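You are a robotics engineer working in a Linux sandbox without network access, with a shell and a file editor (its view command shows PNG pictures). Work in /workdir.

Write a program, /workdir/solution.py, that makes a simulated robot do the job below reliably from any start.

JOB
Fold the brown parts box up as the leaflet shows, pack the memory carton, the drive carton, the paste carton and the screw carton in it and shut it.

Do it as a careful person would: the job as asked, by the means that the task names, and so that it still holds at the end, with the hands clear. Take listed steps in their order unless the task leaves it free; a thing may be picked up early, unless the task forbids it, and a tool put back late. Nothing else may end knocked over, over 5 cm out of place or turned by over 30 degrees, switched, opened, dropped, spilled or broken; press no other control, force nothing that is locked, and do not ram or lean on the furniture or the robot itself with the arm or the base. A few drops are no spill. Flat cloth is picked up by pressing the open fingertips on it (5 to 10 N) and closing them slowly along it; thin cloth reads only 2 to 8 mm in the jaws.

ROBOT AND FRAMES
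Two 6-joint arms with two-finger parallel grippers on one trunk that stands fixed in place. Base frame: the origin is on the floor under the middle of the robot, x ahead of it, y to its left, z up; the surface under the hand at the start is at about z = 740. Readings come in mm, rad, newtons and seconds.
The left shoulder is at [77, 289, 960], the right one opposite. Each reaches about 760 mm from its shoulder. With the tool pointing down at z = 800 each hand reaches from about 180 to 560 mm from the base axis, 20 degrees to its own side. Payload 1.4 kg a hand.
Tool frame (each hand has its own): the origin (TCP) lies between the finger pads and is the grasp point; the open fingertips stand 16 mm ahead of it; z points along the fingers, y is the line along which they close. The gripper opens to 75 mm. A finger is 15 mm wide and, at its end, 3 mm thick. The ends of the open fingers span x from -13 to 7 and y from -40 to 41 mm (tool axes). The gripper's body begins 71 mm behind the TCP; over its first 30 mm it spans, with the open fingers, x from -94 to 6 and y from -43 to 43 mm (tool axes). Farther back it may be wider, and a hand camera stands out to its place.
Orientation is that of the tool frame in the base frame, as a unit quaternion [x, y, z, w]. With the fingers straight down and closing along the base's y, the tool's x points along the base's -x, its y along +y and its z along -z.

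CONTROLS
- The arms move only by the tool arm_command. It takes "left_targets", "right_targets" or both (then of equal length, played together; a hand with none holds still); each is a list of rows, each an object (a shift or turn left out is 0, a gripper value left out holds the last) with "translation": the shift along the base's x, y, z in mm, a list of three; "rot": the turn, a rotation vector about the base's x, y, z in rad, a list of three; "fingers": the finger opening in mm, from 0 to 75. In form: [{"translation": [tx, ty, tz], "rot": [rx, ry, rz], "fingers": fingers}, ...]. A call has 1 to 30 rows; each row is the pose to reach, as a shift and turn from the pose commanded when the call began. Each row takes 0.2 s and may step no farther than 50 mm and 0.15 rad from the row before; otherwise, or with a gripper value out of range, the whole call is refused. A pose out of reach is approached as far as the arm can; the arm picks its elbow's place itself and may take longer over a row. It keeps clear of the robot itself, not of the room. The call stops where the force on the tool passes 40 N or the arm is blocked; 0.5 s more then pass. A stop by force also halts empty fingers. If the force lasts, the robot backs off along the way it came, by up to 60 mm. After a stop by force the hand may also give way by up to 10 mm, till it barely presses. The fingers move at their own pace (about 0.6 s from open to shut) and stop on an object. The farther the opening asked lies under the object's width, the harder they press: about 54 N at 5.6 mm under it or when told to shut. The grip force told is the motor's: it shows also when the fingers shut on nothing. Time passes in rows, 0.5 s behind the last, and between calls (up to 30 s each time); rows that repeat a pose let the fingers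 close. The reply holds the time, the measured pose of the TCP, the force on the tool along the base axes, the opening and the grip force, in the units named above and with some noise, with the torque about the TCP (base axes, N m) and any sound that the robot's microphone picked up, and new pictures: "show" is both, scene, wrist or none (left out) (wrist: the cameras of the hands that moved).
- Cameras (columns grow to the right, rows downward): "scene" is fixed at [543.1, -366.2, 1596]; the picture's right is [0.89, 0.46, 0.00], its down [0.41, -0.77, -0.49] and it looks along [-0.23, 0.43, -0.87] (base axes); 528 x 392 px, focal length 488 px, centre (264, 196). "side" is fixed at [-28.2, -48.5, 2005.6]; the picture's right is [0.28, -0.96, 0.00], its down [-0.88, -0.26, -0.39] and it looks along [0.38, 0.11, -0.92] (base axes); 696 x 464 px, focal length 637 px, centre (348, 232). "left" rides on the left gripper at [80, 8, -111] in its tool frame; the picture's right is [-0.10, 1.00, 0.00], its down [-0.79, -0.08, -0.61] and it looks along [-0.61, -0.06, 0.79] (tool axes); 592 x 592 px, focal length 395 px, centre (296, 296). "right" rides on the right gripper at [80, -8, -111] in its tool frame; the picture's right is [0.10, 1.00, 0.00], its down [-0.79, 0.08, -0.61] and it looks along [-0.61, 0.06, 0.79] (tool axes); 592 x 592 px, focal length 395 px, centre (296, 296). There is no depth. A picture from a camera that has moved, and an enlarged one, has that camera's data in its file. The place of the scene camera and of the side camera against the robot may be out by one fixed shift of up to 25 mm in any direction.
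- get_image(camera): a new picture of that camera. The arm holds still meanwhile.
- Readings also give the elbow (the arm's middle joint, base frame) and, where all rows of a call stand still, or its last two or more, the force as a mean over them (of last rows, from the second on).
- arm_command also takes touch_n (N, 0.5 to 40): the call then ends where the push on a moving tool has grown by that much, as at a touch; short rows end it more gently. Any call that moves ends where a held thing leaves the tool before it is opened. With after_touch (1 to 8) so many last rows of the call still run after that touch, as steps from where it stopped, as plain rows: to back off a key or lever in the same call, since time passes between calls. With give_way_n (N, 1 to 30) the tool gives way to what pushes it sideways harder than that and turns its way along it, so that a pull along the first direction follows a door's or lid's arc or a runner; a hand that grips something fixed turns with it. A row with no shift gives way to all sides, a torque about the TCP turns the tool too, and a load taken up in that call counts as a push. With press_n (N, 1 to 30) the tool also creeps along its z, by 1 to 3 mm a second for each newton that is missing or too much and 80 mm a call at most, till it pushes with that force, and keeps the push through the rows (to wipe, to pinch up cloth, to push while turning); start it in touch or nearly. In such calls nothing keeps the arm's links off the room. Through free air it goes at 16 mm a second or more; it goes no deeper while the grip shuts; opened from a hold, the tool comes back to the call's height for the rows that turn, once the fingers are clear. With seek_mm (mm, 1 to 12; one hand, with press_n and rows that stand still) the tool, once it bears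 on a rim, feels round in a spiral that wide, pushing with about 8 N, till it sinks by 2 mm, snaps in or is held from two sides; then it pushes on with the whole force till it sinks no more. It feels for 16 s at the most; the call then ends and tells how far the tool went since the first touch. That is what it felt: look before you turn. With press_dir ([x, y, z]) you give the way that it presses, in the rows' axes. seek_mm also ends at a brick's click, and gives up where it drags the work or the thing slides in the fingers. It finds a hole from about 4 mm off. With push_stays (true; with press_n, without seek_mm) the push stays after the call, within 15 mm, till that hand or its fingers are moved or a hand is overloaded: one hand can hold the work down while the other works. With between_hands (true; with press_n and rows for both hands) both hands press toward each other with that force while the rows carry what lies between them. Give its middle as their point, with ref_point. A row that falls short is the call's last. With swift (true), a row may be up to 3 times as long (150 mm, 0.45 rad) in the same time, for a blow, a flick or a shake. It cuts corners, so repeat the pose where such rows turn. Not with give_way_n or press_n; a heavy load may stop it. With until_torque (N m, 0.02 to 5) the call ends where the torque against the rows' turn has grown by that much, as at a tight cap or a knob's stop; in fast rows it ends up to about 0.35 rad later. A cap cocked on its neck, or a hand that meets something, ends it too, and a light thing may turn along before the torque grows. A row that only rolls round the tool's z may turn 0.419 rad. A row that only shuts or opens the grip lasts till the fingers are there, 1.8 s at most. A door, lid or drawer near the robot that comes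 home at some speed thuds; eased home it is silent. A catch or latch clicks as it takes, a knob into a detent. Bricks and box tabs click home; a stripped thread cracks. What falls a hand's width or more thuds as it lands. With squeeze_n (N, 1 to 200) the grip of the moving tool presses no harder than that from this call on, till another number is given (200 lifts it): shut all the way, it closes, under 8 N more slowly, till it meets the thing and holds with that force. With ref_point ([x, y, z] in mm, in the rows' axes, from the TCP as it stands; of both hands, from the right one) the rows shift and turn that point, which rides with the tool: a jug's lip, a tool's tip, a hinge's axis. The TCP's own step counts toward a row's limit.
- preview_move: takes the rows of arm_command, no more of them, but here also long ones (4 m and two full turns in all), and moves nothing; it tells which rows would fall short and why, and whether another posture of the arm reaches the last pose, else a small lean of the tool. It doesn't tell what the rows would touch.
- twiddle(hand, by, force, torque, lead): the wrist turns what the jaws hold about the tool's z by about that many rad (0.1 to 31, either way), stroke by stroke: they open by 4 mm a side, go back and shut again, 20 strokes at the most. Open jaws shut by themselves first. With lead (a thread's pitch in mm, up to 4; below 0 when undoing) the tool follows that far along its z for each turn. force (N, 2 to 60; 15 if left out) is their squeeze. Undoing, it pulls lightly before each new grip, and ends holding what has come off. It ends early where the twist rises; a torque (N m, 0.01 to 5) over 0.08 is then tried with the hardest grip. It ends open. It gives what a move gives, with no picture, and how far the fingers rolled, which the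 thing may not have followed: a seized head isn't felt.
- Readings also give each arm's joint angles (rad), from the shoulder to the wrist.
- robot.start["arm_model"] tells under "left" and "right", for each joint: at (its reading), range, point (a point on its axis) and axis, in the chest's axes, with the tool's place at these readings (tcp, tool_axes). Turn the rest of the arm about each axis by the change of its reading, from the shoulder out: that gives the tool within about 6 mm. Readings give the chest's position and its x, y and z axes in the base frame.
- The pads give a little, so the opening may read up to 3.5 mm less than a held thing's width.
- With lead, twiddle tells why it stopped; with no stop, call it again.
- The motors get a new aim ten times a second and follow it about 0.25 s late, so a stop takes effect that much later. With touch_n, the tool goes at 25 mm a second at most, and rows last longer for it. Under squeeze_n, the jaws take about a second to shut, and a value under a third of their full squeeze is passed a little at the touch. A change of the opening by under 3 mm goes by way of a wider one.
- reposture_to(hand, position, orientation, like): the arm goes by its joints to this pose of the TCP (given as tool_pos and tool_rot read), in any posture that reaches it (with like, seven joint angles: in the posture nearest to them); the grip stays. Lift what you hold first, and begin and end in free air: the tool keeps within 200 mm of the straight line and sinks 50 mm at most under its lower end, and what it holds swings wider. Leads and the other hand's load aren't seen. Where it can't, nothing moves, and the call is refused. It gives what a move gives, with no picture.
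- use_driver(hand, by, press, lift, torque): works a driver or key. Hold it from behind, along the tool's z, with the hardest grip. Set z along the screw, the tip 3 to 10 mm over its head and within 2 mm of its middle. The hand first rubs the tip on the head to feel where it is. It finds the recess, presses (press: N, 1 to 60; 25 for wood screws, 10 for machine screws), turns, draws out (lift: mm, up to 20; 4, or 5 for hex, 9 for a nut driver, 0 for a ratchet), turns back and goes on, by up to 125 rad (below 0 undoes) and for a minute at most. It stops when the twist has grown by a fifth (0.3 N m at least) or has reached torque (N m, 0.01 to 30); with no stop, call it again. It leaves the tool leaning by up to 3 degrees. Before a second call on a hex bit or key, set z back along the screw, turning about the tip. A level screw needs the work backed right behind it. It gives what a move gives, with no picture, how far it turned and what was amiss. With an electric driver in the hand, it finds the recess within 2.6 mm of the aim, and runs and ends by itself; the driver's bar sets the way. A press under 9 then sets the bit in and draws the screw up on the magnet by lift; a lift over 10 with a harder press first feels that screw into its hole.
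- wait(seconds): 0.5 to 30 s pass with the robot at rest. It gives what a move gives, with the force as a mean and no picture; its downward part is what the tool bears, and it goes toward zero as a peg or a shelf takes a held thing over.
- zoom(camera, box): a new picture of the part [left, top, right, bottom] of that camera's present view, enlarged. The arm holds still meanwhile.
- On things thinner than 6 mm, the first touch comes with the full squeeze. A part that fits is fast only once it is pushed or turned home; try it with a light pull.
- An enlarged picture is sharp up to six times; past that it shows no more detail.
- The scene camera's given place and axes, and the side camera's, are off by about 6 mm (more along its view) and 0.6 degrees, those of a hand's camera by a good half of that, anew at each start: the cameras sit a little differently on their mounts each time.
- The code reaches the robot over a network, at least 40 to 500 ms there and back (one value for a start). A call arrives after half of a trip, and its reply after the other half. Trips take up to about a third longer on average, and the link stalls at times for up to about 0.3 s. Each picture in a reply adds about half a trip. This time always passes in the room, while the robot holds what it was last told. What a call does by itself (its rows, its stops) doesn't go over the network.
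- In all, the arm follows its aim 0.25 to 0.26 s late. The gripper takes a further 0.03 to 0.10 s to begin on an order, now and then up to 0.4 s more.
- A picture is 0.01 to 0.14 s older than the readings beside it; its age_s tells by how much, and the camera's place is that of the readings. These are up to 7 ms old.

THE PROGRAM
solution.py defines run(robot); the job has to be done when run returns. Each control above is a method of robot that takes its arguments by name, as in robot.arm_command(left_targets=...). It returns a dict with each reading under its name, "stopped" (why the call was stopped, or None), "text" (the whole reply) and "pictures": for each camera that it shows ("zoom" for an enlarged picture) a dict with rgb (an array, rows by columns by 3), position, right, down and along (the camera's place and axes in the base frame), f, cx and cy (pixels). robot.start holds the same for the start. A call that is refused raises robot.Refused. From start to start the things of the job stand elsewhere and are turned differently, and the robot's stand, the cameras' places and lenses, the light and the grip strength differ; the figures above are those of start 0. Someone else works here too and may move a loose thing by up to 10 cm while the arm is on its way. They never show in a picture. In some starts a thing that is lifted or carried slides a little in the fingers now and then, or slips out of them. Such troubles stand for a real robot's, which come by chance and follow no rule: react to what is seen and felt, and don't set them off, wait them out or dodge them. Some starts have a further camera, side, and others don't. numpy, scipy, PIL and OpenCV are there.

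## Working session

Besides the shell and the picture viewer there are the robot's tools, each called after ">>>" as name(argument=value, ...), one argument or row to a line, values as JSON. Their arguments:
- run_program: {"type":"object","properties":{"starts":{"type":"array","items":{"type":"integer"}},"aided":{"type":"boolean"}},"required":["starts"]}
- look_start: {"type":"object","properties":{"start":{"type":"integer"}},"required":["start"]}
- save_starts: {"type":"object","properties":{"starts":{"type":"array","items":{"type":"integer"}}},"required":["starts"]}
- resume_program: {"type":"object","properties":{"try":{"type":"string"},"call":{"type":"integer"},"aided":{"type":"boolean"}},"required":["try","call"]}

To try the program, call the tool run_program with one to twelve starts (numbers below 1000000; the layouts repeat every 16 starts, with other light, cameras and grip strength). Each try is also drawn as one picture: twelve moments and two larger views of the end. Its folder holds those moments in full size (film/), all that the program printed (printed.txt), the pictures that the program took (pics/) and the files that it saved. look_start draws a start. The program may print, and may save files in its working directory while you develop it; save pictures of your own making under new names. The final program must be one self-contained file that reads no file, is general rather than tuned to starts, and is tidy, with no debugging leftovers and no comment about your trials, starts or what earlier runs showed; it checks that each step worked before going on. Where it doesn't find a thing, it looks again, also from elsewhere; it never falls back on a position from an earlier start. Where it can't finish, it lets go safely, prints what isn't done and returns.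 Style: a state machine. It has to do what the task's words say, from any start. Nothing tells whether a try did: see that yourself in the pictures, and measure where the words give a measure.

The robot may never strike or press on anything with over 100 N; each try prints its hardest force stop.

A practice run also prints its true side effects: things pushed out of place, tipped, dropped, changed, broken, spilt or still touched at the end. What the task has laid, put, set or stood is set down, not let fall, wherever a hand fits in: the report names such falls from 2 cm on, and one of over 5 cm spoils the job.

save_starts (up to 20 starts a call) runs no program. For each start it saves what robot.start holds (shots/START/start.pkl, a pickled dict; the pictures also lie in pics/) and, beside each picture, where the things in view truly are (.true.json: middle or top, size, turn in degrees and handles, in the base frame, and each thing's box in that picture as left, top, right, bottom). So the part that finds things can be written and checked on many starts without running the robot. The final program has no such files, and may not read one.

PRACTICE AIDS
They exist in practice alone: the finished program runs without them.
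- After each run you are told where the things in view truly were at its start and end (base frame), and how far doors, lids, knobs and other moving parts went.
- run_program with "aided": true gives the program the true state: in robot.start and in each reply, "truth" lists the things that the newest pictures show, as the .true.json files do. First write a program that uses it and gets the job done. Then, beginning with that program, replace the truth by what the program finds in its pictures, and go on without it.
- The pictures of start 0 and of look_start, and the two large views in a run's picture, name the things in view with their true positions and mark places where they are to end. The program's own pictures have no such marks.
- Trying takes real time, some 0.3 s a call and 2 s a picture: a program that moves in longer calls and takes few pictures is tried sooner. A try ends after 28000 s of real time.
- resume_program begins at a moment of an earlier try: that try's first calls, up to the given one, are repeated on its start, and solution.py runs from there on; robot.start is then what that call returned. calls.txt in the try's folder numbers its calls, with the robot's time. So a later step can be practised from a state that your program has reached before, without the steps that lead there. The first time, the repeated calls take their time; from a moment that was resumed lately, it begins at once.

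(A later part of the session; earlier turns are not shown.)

```bash
cd /workdir && wc -l src/*.py && cat src/h_fold.py
```

```text
   151 src/a_geometry.py
   262 src/b_arm.py
    84 src/c_view.py
   282 src/d_box.py
    74 src/dev.py
   183 src/e_fit.py
   192 src/f_table.py
   165 src/g_eyes.py
   400 src/h_fold.py
   311 src/i_pack.py
   144 src/j_job.py
  2248 total
# ---------------------------------------------------------------- folding

# How a panel is bent on the table: a point on its crease, the crease's length, the heading and distance of its edge,
# the lean of the folding hand, where the other hand holds down, and the angle, force and seconds
# of the last press. Card springs back by about two fifths, so it is bent far past upright.
Crease = namedtuple("Crease", "point length outward width lean hold angle force seconds")
CREASES = {
    "left side": Crease((-86.7, 32), 136, 180, 48.8, 30, (30, -50), 148, 19, 7),
    "right side": Crease((86.7, 42), 136, 0, 48.8, -30, (-30, -50), 146, 17, 7),
    "front wall": Crease((0, -71.5), 172, -90, 101.0, -28, (0, 52), 70, 1, 3),
    "wall top": Crease((-17, -123.0), 165, -90, 49.7, *[None] * 5),
    "back wall": Crease((0, 71.5), 173, -90, 144.5, -28, (-10, 215), 87, 2.5, 8),
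    "left lid wing": Crease((-81.5, 210), 118, 180, 41.0, 25, (0, 148), 163, 7, 6),
    "right lid wing": Crease((81.5, 212), 118, 0, 41.0, -28, (-25, 147), 163, 7, 6),
    "lid flap": Crease((0, 253), 153, 90, 41.0, 0, (-5, 158), 100, 5, 2),
}
FROM_FRONT = attitude(20, 45, 79)
OVER_BOX = attitude(-4, 34, 58)
FROM_ABOVE = attitude(0, 20, -20)
FROM_BACK = attitude(-90, 35, -90)
OVER_FRONT_WALL = astride(-90, -1, -28)
FLAT_FROM_FRONT = attitude(20, 55, 90)
OVER_LID = attitude(20, 35, 90)
BEHIND_LID = tip_at((0, 225, 120), attitude(0, 20, -90))
# How the lid is swung over: the stages of the left hand (see Folder.straddling) and the force of the right one.
LID_SWING = (((30, 10, 50, 0, 0, 62), 0), ((48, 20, 52, 0.5, 0, 63), 0.8), ((66, 30, 52, 1.3, 0, 66), 1.3),
             ((80, 38, 50, 2), 1.7), ((90, 44, 48, 2.5), 1.8), ((90, 54, 43, 2.7), 1.2), ((90, 65, 31, 3), 0.3))
FOLD_Y, PACK_Y = 150.0, 50.0  # there both hands reach the box's front half, or its lid


@lru_cache(maxsize=None)
def gripper_cloud(width):
    """Points along the edges of a gripper's solids."""
    return np.concatenate([np.linspace(solid[i], solid[k], int(np.linalg.norm(solid[i] - solid[k]) / 3) + 2)
                           for solid in gripper_solids(width)
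                           for i in range(8) for k in range(i) if i ^ k in (1, 2, 4)])


class Folder:
    """The hand movements that fold and shut the box. Points and forces are in the box frame."""

    def __init__(self, rig, box, eyes):
        self.rig, self.box, self.eyes = rig, box, eyes
        self.tries = 0  # how often the present step has been tried before

    def at(self, point, rot, spot=FINGERTIPS):
        return self.box.pose @ tip_at(point, rot, spot)

    def push(self, side, point, rot, force, spot=FINGERTIPS):
        tool = self.rig.raised(side, self.at(point, rot, spot), 0)
        return self.rig.arms[side].pushing(tool, self.box.pose[:3, :3] @ force, spot)

    def push_face(self, side, name, angles, point, rot, force, gap=0.0):
        """Shut fingers, their tips near a point, push on the outside of a panel that stands upright."""
        panel = panel_poses(angles)[name]
        cloud = apply(inverse(panel) @ tip_at(point, rot), gripper_cloud(0))
        inward = panel[:3, 2] * (1, 1, 0)
        depth = cloud[on_panel(name, cloud), 2].max()
        return self.push(side, point - inward * (depth + gap), rot, inward * force)

    def reached(self, side, spot=FINGERTIPS):
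        return apply(inverse(self.box.pose) @ self.rig.arms[side].actual, spot)

    def travel(self, side, target, opening):
        self.rig.travel(side, target, opening, self.box.clearance(side))

    def approach(self, side, target, opening):
        """Travel to a pose, but make sure that the box is still there before coming down."""
        rise = TABLE_Z + self.box.clearance(side) - apply(target, FINGERTIPS)[2]
        self.travel(side, self.rig.raised(side, target, max(rise, 0.0)), opening)
        self.eyes.confirm_box(OTHER[side])
        self.rig.move({side: [target]})

    @contextmanager
    def holding(self, side, point, rot, force):
        """One hand holds the card down while the other works. A raised lid is followed down, which tips the box."""
        point, angles = vec(*point, CARD), self.box.angles
        name = list(PANELS)[panel_at(point)]
        panels = [panel_poses({**angles, "back wall": share * (angles["back wall"] + 7), "lid": share * angles["lid"]})[name]
                  for share in np.linspace(1, 0, 6)]
        self.approach(side, self.at(apply(panels[0], point + 6 * Z), rot), 0)
        self.rig.move({side: [self.at(apply(panel, point), rot) for panel in panels]
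                       + [self.push(side, point, rot, -3 * Z), self.push(side, point - Z, rot, -force * Z)]}, step=10)
        angles["tipped"] = int(name == "lid")
        yield
        self.eyes.retire(OTHER[side])
        self.rig.move({side: [self.at(point - Z, rot), self.at(point + 15 * Z, rot)]}, step=12)

    def touch(self, side, point, shift):
        """Set the shut fingertips on the flat blank so that they trail the wrist in a shift; leading,
        they would jam. Returns the pose at which they meet the card."""
        arm, point = self.rig.arms[side], apply(self.box.pose, (*point, 0))

        def merit(tool):
            room = min(arm.room(pose(offset) @ tool) for offset in (20 * Z, 20 * Z + shift + 25 * unit(shift)))
            return 3 * min(room, 0.15) + min(unit(apply(tool, -Arm.HAND) - point) @ unit(shift), 0.03)

        tool = max((tip_at(point, attitude(yaw, lean, yaw)) for lean in (26, 0)
                    for yaw in {"left": (-15, -55, 25), "right": (50, 95, 10)}[side]), key=merit)
        self.approach(side, pose(14 * Z) @ tool, 0)
        self.rig.move({side: [pose(-Z) @ tool]}, step=5)
        return arm.actual

    def slide(self, goal, points):
        """Slide the blank to a place under the fingertips, set at a point for each hand."""
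        rig, box = self.rig, self.box
        ends, forces = {}, {}
        for side, point in points.items():
            shift = apply(on_table(*goal) - box.pose, (*point, 0))
            ends[side] = pose(shift + 4 * unit(shift)) @ self.touch(side, point, shift)
            forces[side] = 2.6 * unit(shift) - 7 * Z
        box.place, aims = vec(*goal), dict(ends)
        for _ in range(2):
            rig.move({side: [rig.arms[side].pushing(aim, forces[side])] for side, aim in aims.items()}, step=10)
            for side, end in ends.items():
                short = apply(end, FINGERTIPS) - apply(rig.arms[side].actual, FINGERTIPS)
                aims[side] = pose(short * (1, 1, 0)) @ aims[side]
        for side in reversed(points):
            rig.lift(side, 15)

    def bring_to_bench(self):
        """One hand shifts the blank and two turn it; a locked front wall gives a handle for both."""
        box = self.box
        if box.locked and box.place[1] < FOLD_Y + 20:
            self.carry(box.tipped)
        elif abs(box.place[2]) < 3 or np.linalg.norm((box.place - box.bench)[:2]) > 30:
            self.slide((*box.bench[:2], box.place[2]), {"left": (0, 30)})
        else:
            front = -152 if box.angles["front wall"] + box.curl < 3 else -30
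            self.slide(box.bench, {"left": (0, 175), "right": (0, front)})
< truncated lines 184-199 >
... :3] @ np.cross(outward, Z)
        for _ in range(3):
            # The outer fingertip has to hang beside the edge without bearing on the table.
            excess = inner * opening * arm.actual[2, 1] - drop
            if abs(excess) > 0.2:
                rig.move({"left": [about(apply(arm.actual, spot), turn(axis, np.degrees(excess / opening))) @ arm.aim]})
        rig.move({"left": [crease.width - 8]}, squeeze_n=14)
        if arm.width > crease.width - 1:
            spot, gripping = (0, inner * (arm.width / 2 + 3), TIP), arm.actual
            rig.move({"left": [arm.pushing(about(apply(gripping, spot), turn(axis, angle)) @ gripping, -25 * Z, spot)
                               for angle in np.linspace(0, 29, 10)[1:]]})
            rig.wait(3)
        rig.move({"left": [opening + 4]})
        rig.lift("left", 15)

    def stroke(self, side, name, rot):
        """Bend a panel over with the pad of the outer finger, hold it there and let it back."""
        rig, crease = self.rig, CREASES[name]
        outward, hinge, opening = level(crease.outward), vec(*crease.point, CARD / 2), 75 if name == "back wall" else 56
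        spot = (-5 * np.sign(crease.lean), np.sign(rot[:, 1] @ outward) * opening / 2, TIP)
        begin = self.box.angles[name]

        def arc(angle, force=None, beyond=0.0):
            radial = outward * cosd(angle) + Z * sind(angle)
            onward = Z * cosd(angle) - outward * sind(angle)
            radius = crease.width + beyond - (np.interp(angle, (20, 50, 85), (0, 4, 12)) if begin < 40 else 12)
            if force is None:
                moment = crease.length * (0.6 + angle / 90) * np.interp(angle, (0.8 * begin, 1.7 * begin + 1), (0.2, 1))
                load = onward * moment / crease.width - radial * np.interp(angle, (20, 45, 80), (4.5, 3, 0))
            else:
                load = force * (onward - 0.05 * radial)
            return self.push(side, hinge + radius * radial - onward * CARD / 2, rot, load, spot)

        if begin < 40:
            edge = hinge * (1, 1, 0) + outward * crease.width * cosd(begin)
            self.travel(side, self.at(edge + 7 * outward + 8 * Z, rot, spot), opening)
            rig.move({side: [self.at(edge + 7 * outward, rot, spot),
                             self.push(side, edge + 7 * outward - 4 * Z, rot, -4 * Z, spot)]}, step=6)
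            edge[2] = np.clip(self.reached(side, spot)[2], -6, 4)
            rig.move({side: [self.push(side, edge, rot, -5 * Z - 4.5 * outward, spot)]}, step=8)
            rig.move({side: [self.push(side, edge + 5 * Z, rot, -4.5 * outward, spot)]}, step=2.5)
            begin = 10
        else:
            self.travel(side, arc(begin - 28, 0, 12), opening)
        way = [arc(angle) for angle in np.arange(begin, crease.angle - 8, 10)]
        rig.move({side: way + [arc(crease.angle, crease.force)]}, step=12)
        lever = self.reached(side, spot) - hinge
        if abs(heading((lever @ outward, lever[2])) - crease.angle) < 14:
            self.box.angles[name] = 0.6 * crease.angle
        rig.wait(crease.seconds)
        free = max(0.55 * crease.angle - 15, 15)
        rig.move({side: [arc(crease.angle - 10, 0.3 * crease.force)]
                  + [arc(angle, 0) for angle in np.linspace(crease.angle - 22, free + 5, 4)] + [arc(free, 0, 14)]},
                 step=16)

    def raise_panel(self, name):
        if self.box.angles[name] < 4:
            self.pry(name)
        else:
            with self.holding("right", CREASES[name].hold, OVER_BOX if "lid" in name else FROM_FRONT, 25):
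                self.stroke("left", name, astride(CREASES[name].outward, 1, CREASES[name].lean, 6))

    def fold_ear(self, name):
        """Push an ear round, low down, until it nearly meets its side wall."""
        side, rot, distance = {"left back ear": ("left", attitude(60, 25, -75), 42),
                               "right back ear": ("left", attitude(95, 28, -85), 48),
                               "left front ear": ("right", attitude(-40, 32, 90), 42),
                               "right front ear": ("right", attitude(-60, 25, 60), 48)}[name]
        wall = PANELS[name][0]
        corner = np.sign(PANELS[name][3][0]) * (97.7, 68 + distance)

        def pushing(angle, force=0.0, gap=0.0):
            angles = {wall: 86, name: angle}
            point = apply(panel_poses(angles)[name], (*corner, 0))
            point[2] = np.interp(angle, (40, 90), (11, 21))
            return self.push_face(side, name, angles, point, rot, force, gap)

        hold = ("right", (-30, -50), FROM_FRONT, 22) if side == "left" else ("left", (0, 52), FROM_BACK, 22)
        begin = self.box.angles[name]
        with self.holding(*hold):
            self.travel(side, pushing(max(begin, -20) - 5, 0, 10), 0)
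            if begin < 20:
                self.rig.move({side: [pushing(angle, 1) for angle in (0, 15, 35)]}, step=8, rest=8)
                begin = 20
            self.rig.move({side: [pushing(begin)] + [pushing(angle, 0.8) for angle in np.linspace(begin + 15, 160, 9)]},
                          step=14)
            self.rig.wait(4)
            self.rig.move({side: [pushing(angle) for angle in (135, 110, 85, 60)]}, step=20)
        self.box.angles.update({wall: 80, name: 90})

    def raise_front_wall(self):
        """Crease the front wall, and set the side walls upright so that it can pass over their ears."""
        with self.holding("left", CREASES["front wall"].hold, FROM_BACK, 22):
            if self.box.angles["front wall"] < 18:
                self.stroke("right", "front wall", astride(-90, -1, CREASES["front wall"].lean, 6))
                self.box.angles.update({"front wall": 28, "wall top": 4, "inner wall": 6})
            for name, spot, rot in (("right side", (124.7, -58, 0), attitude(-70, 32, 68)),
                                    ("left side", (-124.7, -50, 0), attitude(105, 20, 20))):
                if self.box.angles[name] < 86:
                    clear, upright = (
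                        self.push_face("right", name, {name: angle}, apply(panel_poses({name: angle})[name], spot),
                                       rot, force, gap) for angle, force, gap in ((76, 0, 8), (93, 1.5 + self.tries / 2, 0)))
                    self.travel("right", clear, 0)
                    self.rig.move({"right": [upright, upright, upright, clear]}, step=5)

    def roll_front_wall(self):
        """Roll the front wall over the ears and pinch it flat, then drive its tabs into the slots."""
        rig, rot, opening = self.rig, OVER_FRONT_WALL, 50
        spot = (3, np.sign(rot[1, 1]) * (opening / 2 + 1.5), TIP)
        push = partial(self.push, "right")

        def rolling(wall, curl, gap=0.0):
            panel = panel_poses({"front wall": wall, "wall top": curl / 2, "inner wall": curl / 2})["inner wall"]
            edge, face, top = apply(panel, ((0, -172.7, 0), (0, -161.5, -gap), (0, -124, CARD / 2)))
            share = np.interp(wall + curl, (70, 110), (0, 1))
            point = (1 - share) * (edge - (0, 4 + gap, 12)) + share * face
            ahead = 0 if gap else np.interp(curl, (0, 50, 90, 140), (1.5, 2, 1, -1))
            moment = np.interp(curl, (0, 48, 180), (24, 155, 303))
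            lever = point - top
            down = 0 if curl < 45 else np.clip((moment - ahead * lever[2]) / max(lever[1], 20), 0, 14)
            return push(point, rot, vec(0, ahead, -down), spot)

        stages = ((30, 8), (45, 15), (60, 22), (75, 32), (84, 45), (86, 55), (87, 70), (87, 85), (88, 100),
                  (88, 115), (89, 135))
        wall, curl = self.box.angles["front wall"], self.box.curl
        with self.holding("left", CREASES["front wall"].hold, FROM_BACK, 22):
            if curl > 60:
                self.right_front_wall()
                wall = 88
            else:
                self.travel("right", rolling(wall - 6, curl - 10, 8), opening)
            rig.move({"right": [(rolling(max(wall, a), max(curl, b)), opening) for a, b in stages if a > wall or b > curl]
                      + [rolling(*stages[-1])]}, step=11)
            rig.move({"right": [(push((0, -57, 22), rot, vec(0, 1, -5)), 36),
                                (push((0, -62, 12), rot, vec(0, 1, -2)), 24)]}, step=4)
            for width in (19, 16, 13, 10, 7, 0):
                rig.move({"right": [(push((0, max(width, 10) / 2 - 73, 12), rot, Y), width)]}, step=4, rest=2)
            rig.move({"right": [26, 26, self.at((0, -68, 24), rot)]}, step=10)
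            self.drive_tabs(0)
        self.box.angles.update(ROLLED)

    def right_front_wall(self):
        """Push a front wall that has sprung back half rolled upright with one finger, and bring the other over it."""
        rot = astride(-90, -1, -28, np.clip(130 - self.box.curl, 15, 36))

        def pushing(wall, opening, force):
            spot = (3, -np.sign(rot[1, 1]) * opening / 2, TIP)
            point = apply(panel_poses({"front wall": wall})["front wall"], (0, -112, 0))
            return self.push("right", point, rot, force * Y, spot), opening

        begin = self.box.angles["front wall"]
        self.travel("right", pose(-16 * self.box.pose[:3, 1]) @ pushing(begin, 75, 0)[0], 75)
        self.rig.move({"right": [pushing(begin, 75, 0), pushing(90, 75, 4), pushing(90, 42, 4)]}, step=8)

    def drive_tabs(self, u):
        """Pinch the front wall lightly and wipe its inner side down, so that the tabs click in."""
        self.rig.move({"right": [0]}, squeeze_n=12)
        self.rig.move({"right": [self.push("right", (u, -68, 14), OVER_FRONT_WALL, -22 * Z)]}, step=3, rest=2)
        self.rig.move({"right": [self.at((u, -68, 16), OVER_FRONT_WALL), 26, 26]})

    def lock_tabs(self):
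        u = (-35, 20, 0)[self.tries % 3]
        self.approach("right", self.at((u, -66, 24), OVER_FRONT_WALL), 34)
        self.rig.move({"right": [self.at((u, -68, 12), OVER_FRONT_WALL), 0, 0, 26, 26,
                                 self.at((u, -68, 24), OVER_FRONT_WALL)]}, step=6)
        self.drive_tabs(u)

    def carry(self, tipped=False):
        """Bring the box to the bench by its locked front wall, and leave it tipped or on its floor."""
        box = self.box

        def grip():
            floor = panel_poses(box.angles)["floor"]
            return tip_at(apply(floor, (0, -68, 24)), astride(-90, -1, -22 - angle_of(floor) / 4, -0.75 * angle_of(floor)))

        self.approach("right", box.pose @ grip(), 30 + 14 * box.tipped)
        self.rig.move({"right": [0]}, squeeze_n=30)
        places = np.linspace(box.place, box.bench, 8)
        box.place, box.angles["tipped"] = places[-1], int(tipped)
        self.rig.move({"right": [on_table(*place) @ grip() for place in places]}, step=15, swing=5)
        self.rig.move({"right": [30, 30]})
        self.rig.move({"right": [self.rig.arms["right"].aim @ pose(-45 * Z)]}, step=12)

    def raise_back_wall(self):
        """Hold the lid down and tip the box up onto its back wall. It stays tipped, with the lid on the table."""
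        with self.holding("left", CREASES["back wall"].hold, FROM_ABOVE, 25):
            self.stroke("right", "back wall", astride(-90, -1, CREASES["back wall"].lean, 6))
            self.rig.lift("right", 85)

    def raise_lid(self):
        """Push on the lid from behind, as far as the flap stays clear of the hand that holds the floor down."""
        def pushing(wall, lid, distance, lean, force):
            panel = panel_poses({"back wall": wall, "lid": lid})["lid"]
            return self.push("left", apply(panel, (0, 121 + distance, -2)), attitude(-10, lean, -85),
                             panel[:3, 2] * force)

        with self.holding("right", (-22, -12), attitude(0, 29, 100), 20):
            self.travel("left", self.at((0, 256, 62), attitude(-10, 22, -85)), 0)
            self.rig.move({"left": [pushing(*stage) for stage in (
                (19, 0, 112, 33, 0), (30, 3, 113, 40, 0), (44, 12, 114, 45, 0.5), (58, 24, 116, 45, 1.2),
                (72, 31, 118, 45, 1.5), (82, 35, 119, 45, 1.8))]}, step=15)
            self.rig.wait(5)
            self.box.angles.update({"back wall": 45, "lid": 15})
            self.rig.move({"left": [pushing(65, 27, 118, 45, 0), pushing(48, 19, 116, 44, 0),
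                                    pushing(35, 10, 115, 40, 0), self.box.pose @ BEHIND_LID]}, step=15)

    def straddling(self, wall, lid, lean, force, backing=0.0, distance=68):
        """The open left hand: one fingertip presses on the lid, the other backs the back wall."""
        panel = panel_poses({"back wall": wall, "lid": lid})["lid"]
        target = self.push("left", apply(panel, (0, 121 + distance, 0)), attitude(0, lean, -90),
                           panel[:3, 2] * force, (0, -38.5, TIP))
        return self.rig.arms["left"].pushing(target, -backing * self.box.pose[:3, 1], (0, 37.5, 8))

    def stopping(self, force, gap=0.0):
        """The right hand as a stop for the box, against its front wall."""
        return self.push("right", (0, -75 - gap, 42), FLAT_FROM_FRONT, force * Y)

    def tuck_flap(self):
        """Bend the flap in with the right hand while both hands bring the lid down."""
        def bending(lid, flap, force, gap=0.0):
            panel = panel_poses({"back wall": 90, "lid": lid, "lid flap": flap})["lid flap"]
            load = panel[:3, 2] * force
            return (self.straddling(90, lid, 96 - lid, 2, load[1] - 0.7),
                    self.push("right", apply(panel, (0, 280, -2 - gap)), FLAT_FROM_FRONT, load))

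        self.rig.move({"right": [self.stopping(0, 30), self.at((0, -105, 100), FLAT_FROM_FRONT), bending(65, 55, 0, 6)[1]]})
        for stages in (((65, 60, 1), (66, 80, 4), (67, 106, 7)), ((72, 105, 6.5), (77, 103, 5.5), (80, 98, 3), (81, 95, 0))):
            self.rig.move(dict(zip(HANDS, zip(*(bending(*stage) for stage in stages)))), step=8)
        self.rig.move({"right": [self.at((0, -85, 80), FLAT_FROM_FRONT)]})

    def press_lid(self):
        self.rig.move({"right": [self.at((0, -45, 95), OVER_LID)]})
        self.rig.move({"right": [self.push("right", (0, -45, 53), OVER_LID, -(4 + 2 * self.tries) * Z)]}, step=6)
        self.rig.lift("left", 40)
        self.rig.wait(10)
        self.rig.lift("right", 40)

    def shut(self):
        """Swing the lid over till its wings are in, tuck its flap in and press it home."""
        over_front = self.at((0, -85, 100), OVER_LID)
        if self.box.gape > 14:
            self.approach("right", self.stopping(0, 8), 0)
            self.travel("left", self.box.pose @ BEHIND_LID, 0)
            self.rig.move({"left": [(self.straddling(*stage), 75) for stage, _ in LID_SWING],
                           "right": [self.stopping(force) for _, force in LID_SWING]}, step=12)
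            self.tuck_flap()
            self.rig.move({"right": [over_front]})
        else:
            self.approach("right", over_front, 0)
        self.press_lid()
        self.eyes.retire("right")
        self.eyes.retire("left")
        self.box.angles.update(SHUT)
```

```bash
cd /workdir && cat src/j_job.py && cat dry.py && cat go.sh
```

```text
# ---------------------------------------------------------------- the job

# A state acts, and looks at the panels that it works on, until its goal is reached or its tries are used up.
State = namedtuple("State", "goal reached act tries panels", defaults=[()])


class Job:
    """The state machine."""

    def __init__(self, robot):
        self.rig, self.box, self.table = Rig(robot), Box(), Table()
        self.cartons = [Carton("memory carton", "green", (76, 38, 18), (28, 25, 0)),
                        Carton("drive carton", "blue", (60, 36, 18), (-40, 29, 90)),
                        Carton("paste carton", "orange", (72, 26, 20), (-28, -27, 0)),
                        Carton("screw carton", "white", (46, 34, 20), (42, -27, 90))]
        self.eyes = Eyes(self.rig, self.box, self.table, self.cartons)
        self.folder = Folder(self.rig, self.box, self.eyes)
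        self.packer = Packer(self.rig, self.box, self.table, self.cartons, self.eyes)
        self.mishaps = Trouble, robot.Refused
        self.done = set()  # the acts whose effect doesn't show, once they have been carried through
        self.current = 0

    def states(self):
        box, folder, packer = self.box, self.folder, self.packer

        def bend(goal, name, least, act, tries):
            ears = [other for other, panel in PANELS.items() if panel[0] == name and "ear" in other]
            return State(f"{goal} the {name}", lambda: box.angles[name] >= least, partial(act, name), tries,
                         ["back wall"] * (goal == "fold") + [name] + ears)

        def once(goal, act, check=lambda: True, panels=()):
            def noted():
                act()
                self.done.add(act.__name__)

            return State(goal, lambda: act.__name__ in self.done and check(), noted, 4, panels)

        def pack(carton):
            return State(f"pack the {carton.name}", carton.is_packed, partial(packer.pack, carton), 14)

        sides, wings = ["left side", "right side"], ["left lid wing", "right lid wing"]
        return [
            once("find the things", self.survey),
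            State("clear room for folding", lambda: not packer.blocking(), packer.clear, 12),
            State("lay the blank straight", box.is_at_bench, folder.bring_to_bench, 8),
            once("measure the hands against the blank", self.calibrate),
            *(bend("loosen", name, 5, folder.pry, 12) for name in ["wall top"] + sides),
            *(bend("raise", name, 84, folder.raise_panel, 6) for name in sides),
            *(bend("fold in", f"{side} {end} ear", least, folder.fold_ear, 4)
              for end, least in (("back", 78), ("front", 85)) for side in HANDS),
            State("raise the front wall", self.front_wall_is_ready, folder.raise_front_wall, 6, ["front wall"] + sides),
            State("roll in the inner wall", self.front_wall_is_rolled, folder.roll_front_wall, 4, ["front wall"]),
            State("lock the tabs", self.tabs_are_locked, folder.lock_tabs, 5, ["front wall"]),
            State("bring the lid into reach", lambda: box.bench[1] == PACK_Y and box.is_at_bench(), self.change_bench, 5),
            *(bend("loosen", name, 5, folder.pry, 12) for name in wings + ["lid flap"]),
            bend("raise", "back wall", 34, lambda _: folder.raise_back_wall(), 5),
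            *(bend("fold", name, 90, folder.raise_panel, 6) for name in wings[::-1]),
            bend("fold", "lid flap", 45, folder.raise_panel, 6),
            State("stand the box on its floor", lambda: not box.tipped, folder.carry, 4, ["back wall"]),
            State("raise the lid", lambda: box.gape < 130, folder.raise_lid, 4, ["back wall"]),
            once("find the cartons", self.find_cartons),
            *map(pack, self.cartons),
            once("see that all is in", packer.check_contents, lambda: all(map(Carton.is_packed, self.cartons))),
            State("shut the lid", lambda: box.gape < 5, folder.shut, 4, ["back wall", "lid flap"]),
        ]

    def survey(self):
        """Find the blank, the cartons and the table's edge, and choose where to fold."""
        self.eyes.find_blank()
        self.eyes.calibrate(5, needs_fingers=False)
        self.eyes.find_lost_cartons()
        bench = vec(np.clip(self.table.edge + 145, 385, 436), FOLD_Y, 0)
        farthest = tip_at((123, 50, 30), astride(0, 1, CREASES["right side"].lean, 6))
        while self.rig.arms["left"].room(on_table(*bench) @ farthest) < 0.05 and bench[0] > 385:
            bench[0] -= 2
        self.box.bench = bench

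    def calibrate(self):
        self.eyes.calibrate(7, needs_fingers=self.folder.tries < 2)

    def find_cartons(self):
        for carton in self.cartons:
            carton.former.clear()
        self.eyes.survey()
        self.eyes.find_lost_cartons()

    def change_bench(self):
        self.box.bench[1] = PACK_Y
        self.folder.bring_to_bench()

    def front_wall_is_ready(self):
        angles = self.box.angles
        return angles["front wall"] >= 18 and min(angles["left side"], angles["right side"]) >= 84.5

    def front_wall_is_rolled(self):
        return self.box.angles["front wall"] > 80 and (self.box.curl > 120 or self.rig.clicks > 0)

    def tabs_are_locked(self):
        if self.rig.clicks >= 2 and self.front_wall_is_rolled():
            self.box.lock()
        return self.box.locked

    def let_go(self):
        """Open whatever grips, ease off and rise."""
        for side in HANDS[::-1]:
            arm = self.rig.arms[side]
            with suppress(*self.mishaps):
                if arm.width > arm.opening + 1.5:
                    self.rig.move({side: [(arm.actual, min(75, arm.width + 12))]}, rest=2)
                if arm.actual[2, 3] < TABLE_Z + 130:
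                    self.rig.lift(side, 15)

    def guarded(self, state, action):
        """Do something. If it goes wrong, say so and let go."""
        try:
            action()
        except self.mishaps as mishap:
            print(f"While trying to {state.goal}: {mishap}")
            self.let_go()
            return False
        return True

    def attempt(self, state):
        """Act, and look at what came of it. Returns whether the look could be had."""
        astray = "calibrate" in self.done and not self.box.is_at_bench(2.2)
        self.guarded(state, self.folder.bring_to_bench if astray else state.act)
        return self.box.bench is None or any(self.guarded(state, partial(self.eyes.look, state.panels)) for _ in range(3))

    def run(self):
        states = self.states()
        while self.current < len(states):
            state, tries = states[self.current], 0
            while not state.reached():
                self.folder.tries = tries
                if tries == state.tries or not self.attempt(state):
                    print("Not done: " + ", ".join(state.goal for state in states[self.current:]))
                    return
                tries += 1
            self.current += 1
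        print("The box is folded, packed and shut.")


def run(robot):
    Job(robot).run()
"""dry run of the folding moves on a kinematic mock: reach errors and small arm gaps"""
from lib import *
import sys,traceback,os
GAPS=int(os.environ.get('GAPS',0)); ERR=pickle.load(open('errors.pkl','rb'))
class Mock:
    Refused=Exception; rig=None; n=0; tag=''; worst={}
    def reply(s,**kw):
        r={'clock':0,'stopped':None,'text':'clock'}; s.n+=1; s.sq=kw.get('squeeze_n',getattr(s,'sq',0))
        P={h:[(pose(a.commanded[:3,3]+t['translation'],from_rotvec(t['rot'])@a.commanded[:3,:3]),t['fingers']) for t in kw.get(h+'_targets',[])] or [(a.commanded,a.opening)] for h,a in s.rig.arms.items()}
        n=max(map(len,P.values())); W=s.worst.setdefault(s.tag,[(999,),9,999,0])
        for k in (list(range(0,n,2))+[n-1])*GAPS:
            S=[]
            for h,a in s.rig.arms.items():
                p,w=P[h][min(k,len(P[h])-1)]; S.append(_solids(a,a.joints(p),w)); W[1]=min(W[1],round(a.room(a.true_pose(a.joints(p))),3)); W[2]=min(W[2],round(min(v[:,2].min() for q,v in S[-1].items() if q[0]!='f')-740))
            W[0]=min(W[0],_gap(*S))
        W[3]+=n
        for h in HANDS:
            c,w=P[h][-1]; r.update({h+'_tool_pos':c[:3,3],h+'_tool_rot':Rotation.from_matrix(c[:3,:3]).as_quat(),h+'_force':[0,0,0],h+'_grip_width':w+(10 if kw.get('squeeze_n')==14 else s.held if s.sq==25 else 0),h+'_grip_force':0,h+'_joint angles':[0]*7})
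        return r
    arm_command=zoom=wait=get_image=reply
def go(place,seed):
    m=Mock(); m.worst={}; m.start=start(4); rig=m.rig=Rig(m); box=Box(); eyes=Eyes(rig,box,None,[]); eyes.confirm_box=lambda s:0; f=Folder(rig,box,eyes); box.place=vec(*place)
    if seed is not None:
        for h,a in rig.arms.items(): a.errors=ERR[seed][h]
    def do(tag,act,**ang):
        m.tag=tag
        try: act(); eyes.retire('right'); eyes.retire('left')
        except Trouble as e: print(place,seed,tag,str(e)[-16:],[x.lineno for x in traceback.extract_tb(e.__traceback__) if 'fold' in x.filename]); eyes.retire('right'); eyes.retire('left')
        box.angles.update({k.replace('_',' '):v for k,v in ang.items()})
    do('start',lambda:0); box.place=vec(504,292,-20); box.bench=vec(*place); do('slide',f.bring_to_bench); do('turn',f.bring_to_bench); box.place=vec(*place[:2],20); do('turn2',f.bring_to_bench); box.place=vec(*place)
    for n in ('wall top','left side','right side'): do('pry '+n,lambda:f.pry(n),**{n:10})
    for n in ('left side','right side'): box.angles[n]=0; do('repry '+n,lambda:f.raise_panel(n),**{n:10})
    for n in ('left side','right side'): do(n,lambda:f.raise_panel(n),**{n:80})
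    for n in ('left back ear','right back ear','left front ear','right front ear'): do(n,lambda:f.fold_ear(n),**{n:90})
    do('FW',f.raise_front_wall,front_wall=27); do('roll',f.roll_front_wall,front_wall=90,wall_top=81,inner_wall=98)
    box.bench=vec(place[0],place[1]-100,0); do('carry',f.carry)
    for n in ('left lid wing','right lid wing','lid flap'): do('pry '+n,lambda:f.pry(n),**{n:10})
    do('BW',f.raise_back_wall,back_wall=41)
    for n in ('left lid wing','right lid wing','lid flap'): box.angles[n]=0; do('repry '+n,lambda:f.raise_panel(n),**{n:10})
    for n in ('left lid wing','right lid wing','lid flap'): do(n,lambda:f.raise_panel(n),**{n:58 if 'flap' in n else 96})
    do('carry tipped',f.bring_to_bench); do('stand',f.carry); do('lid',f.raise_lid); do('shut',f.shut); do('press',f.shut)
    if GAPS: print(place,seed,'calls',m.n,'rows',sum(w[3] for w in m.worst.values()))
    for t,w in m.worst.items():
        if w[0][0]<42 or w[1]<0.03: print('   ',t,w[0],'room',w[1],'low',w[2])
if __name__=='__main__':
    for p,s in eval(sys.argv[1]) if len(sys.argv)>1 else (((395,160,0),0),((435,160,0),0)): go(p,s)
#!/bin/bash
# [STOP=goal] [PEEK=goal] go.sh [runPrefix stateN]
cd /workdir; (echo "STOP='$STOP'; PEEK='$PEEK'"; cat exp/aid.py) > exp/x.py; ./build.sh exp/x.py ${1:+$(ls runs/$1*/state_$2.pkl)}
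```

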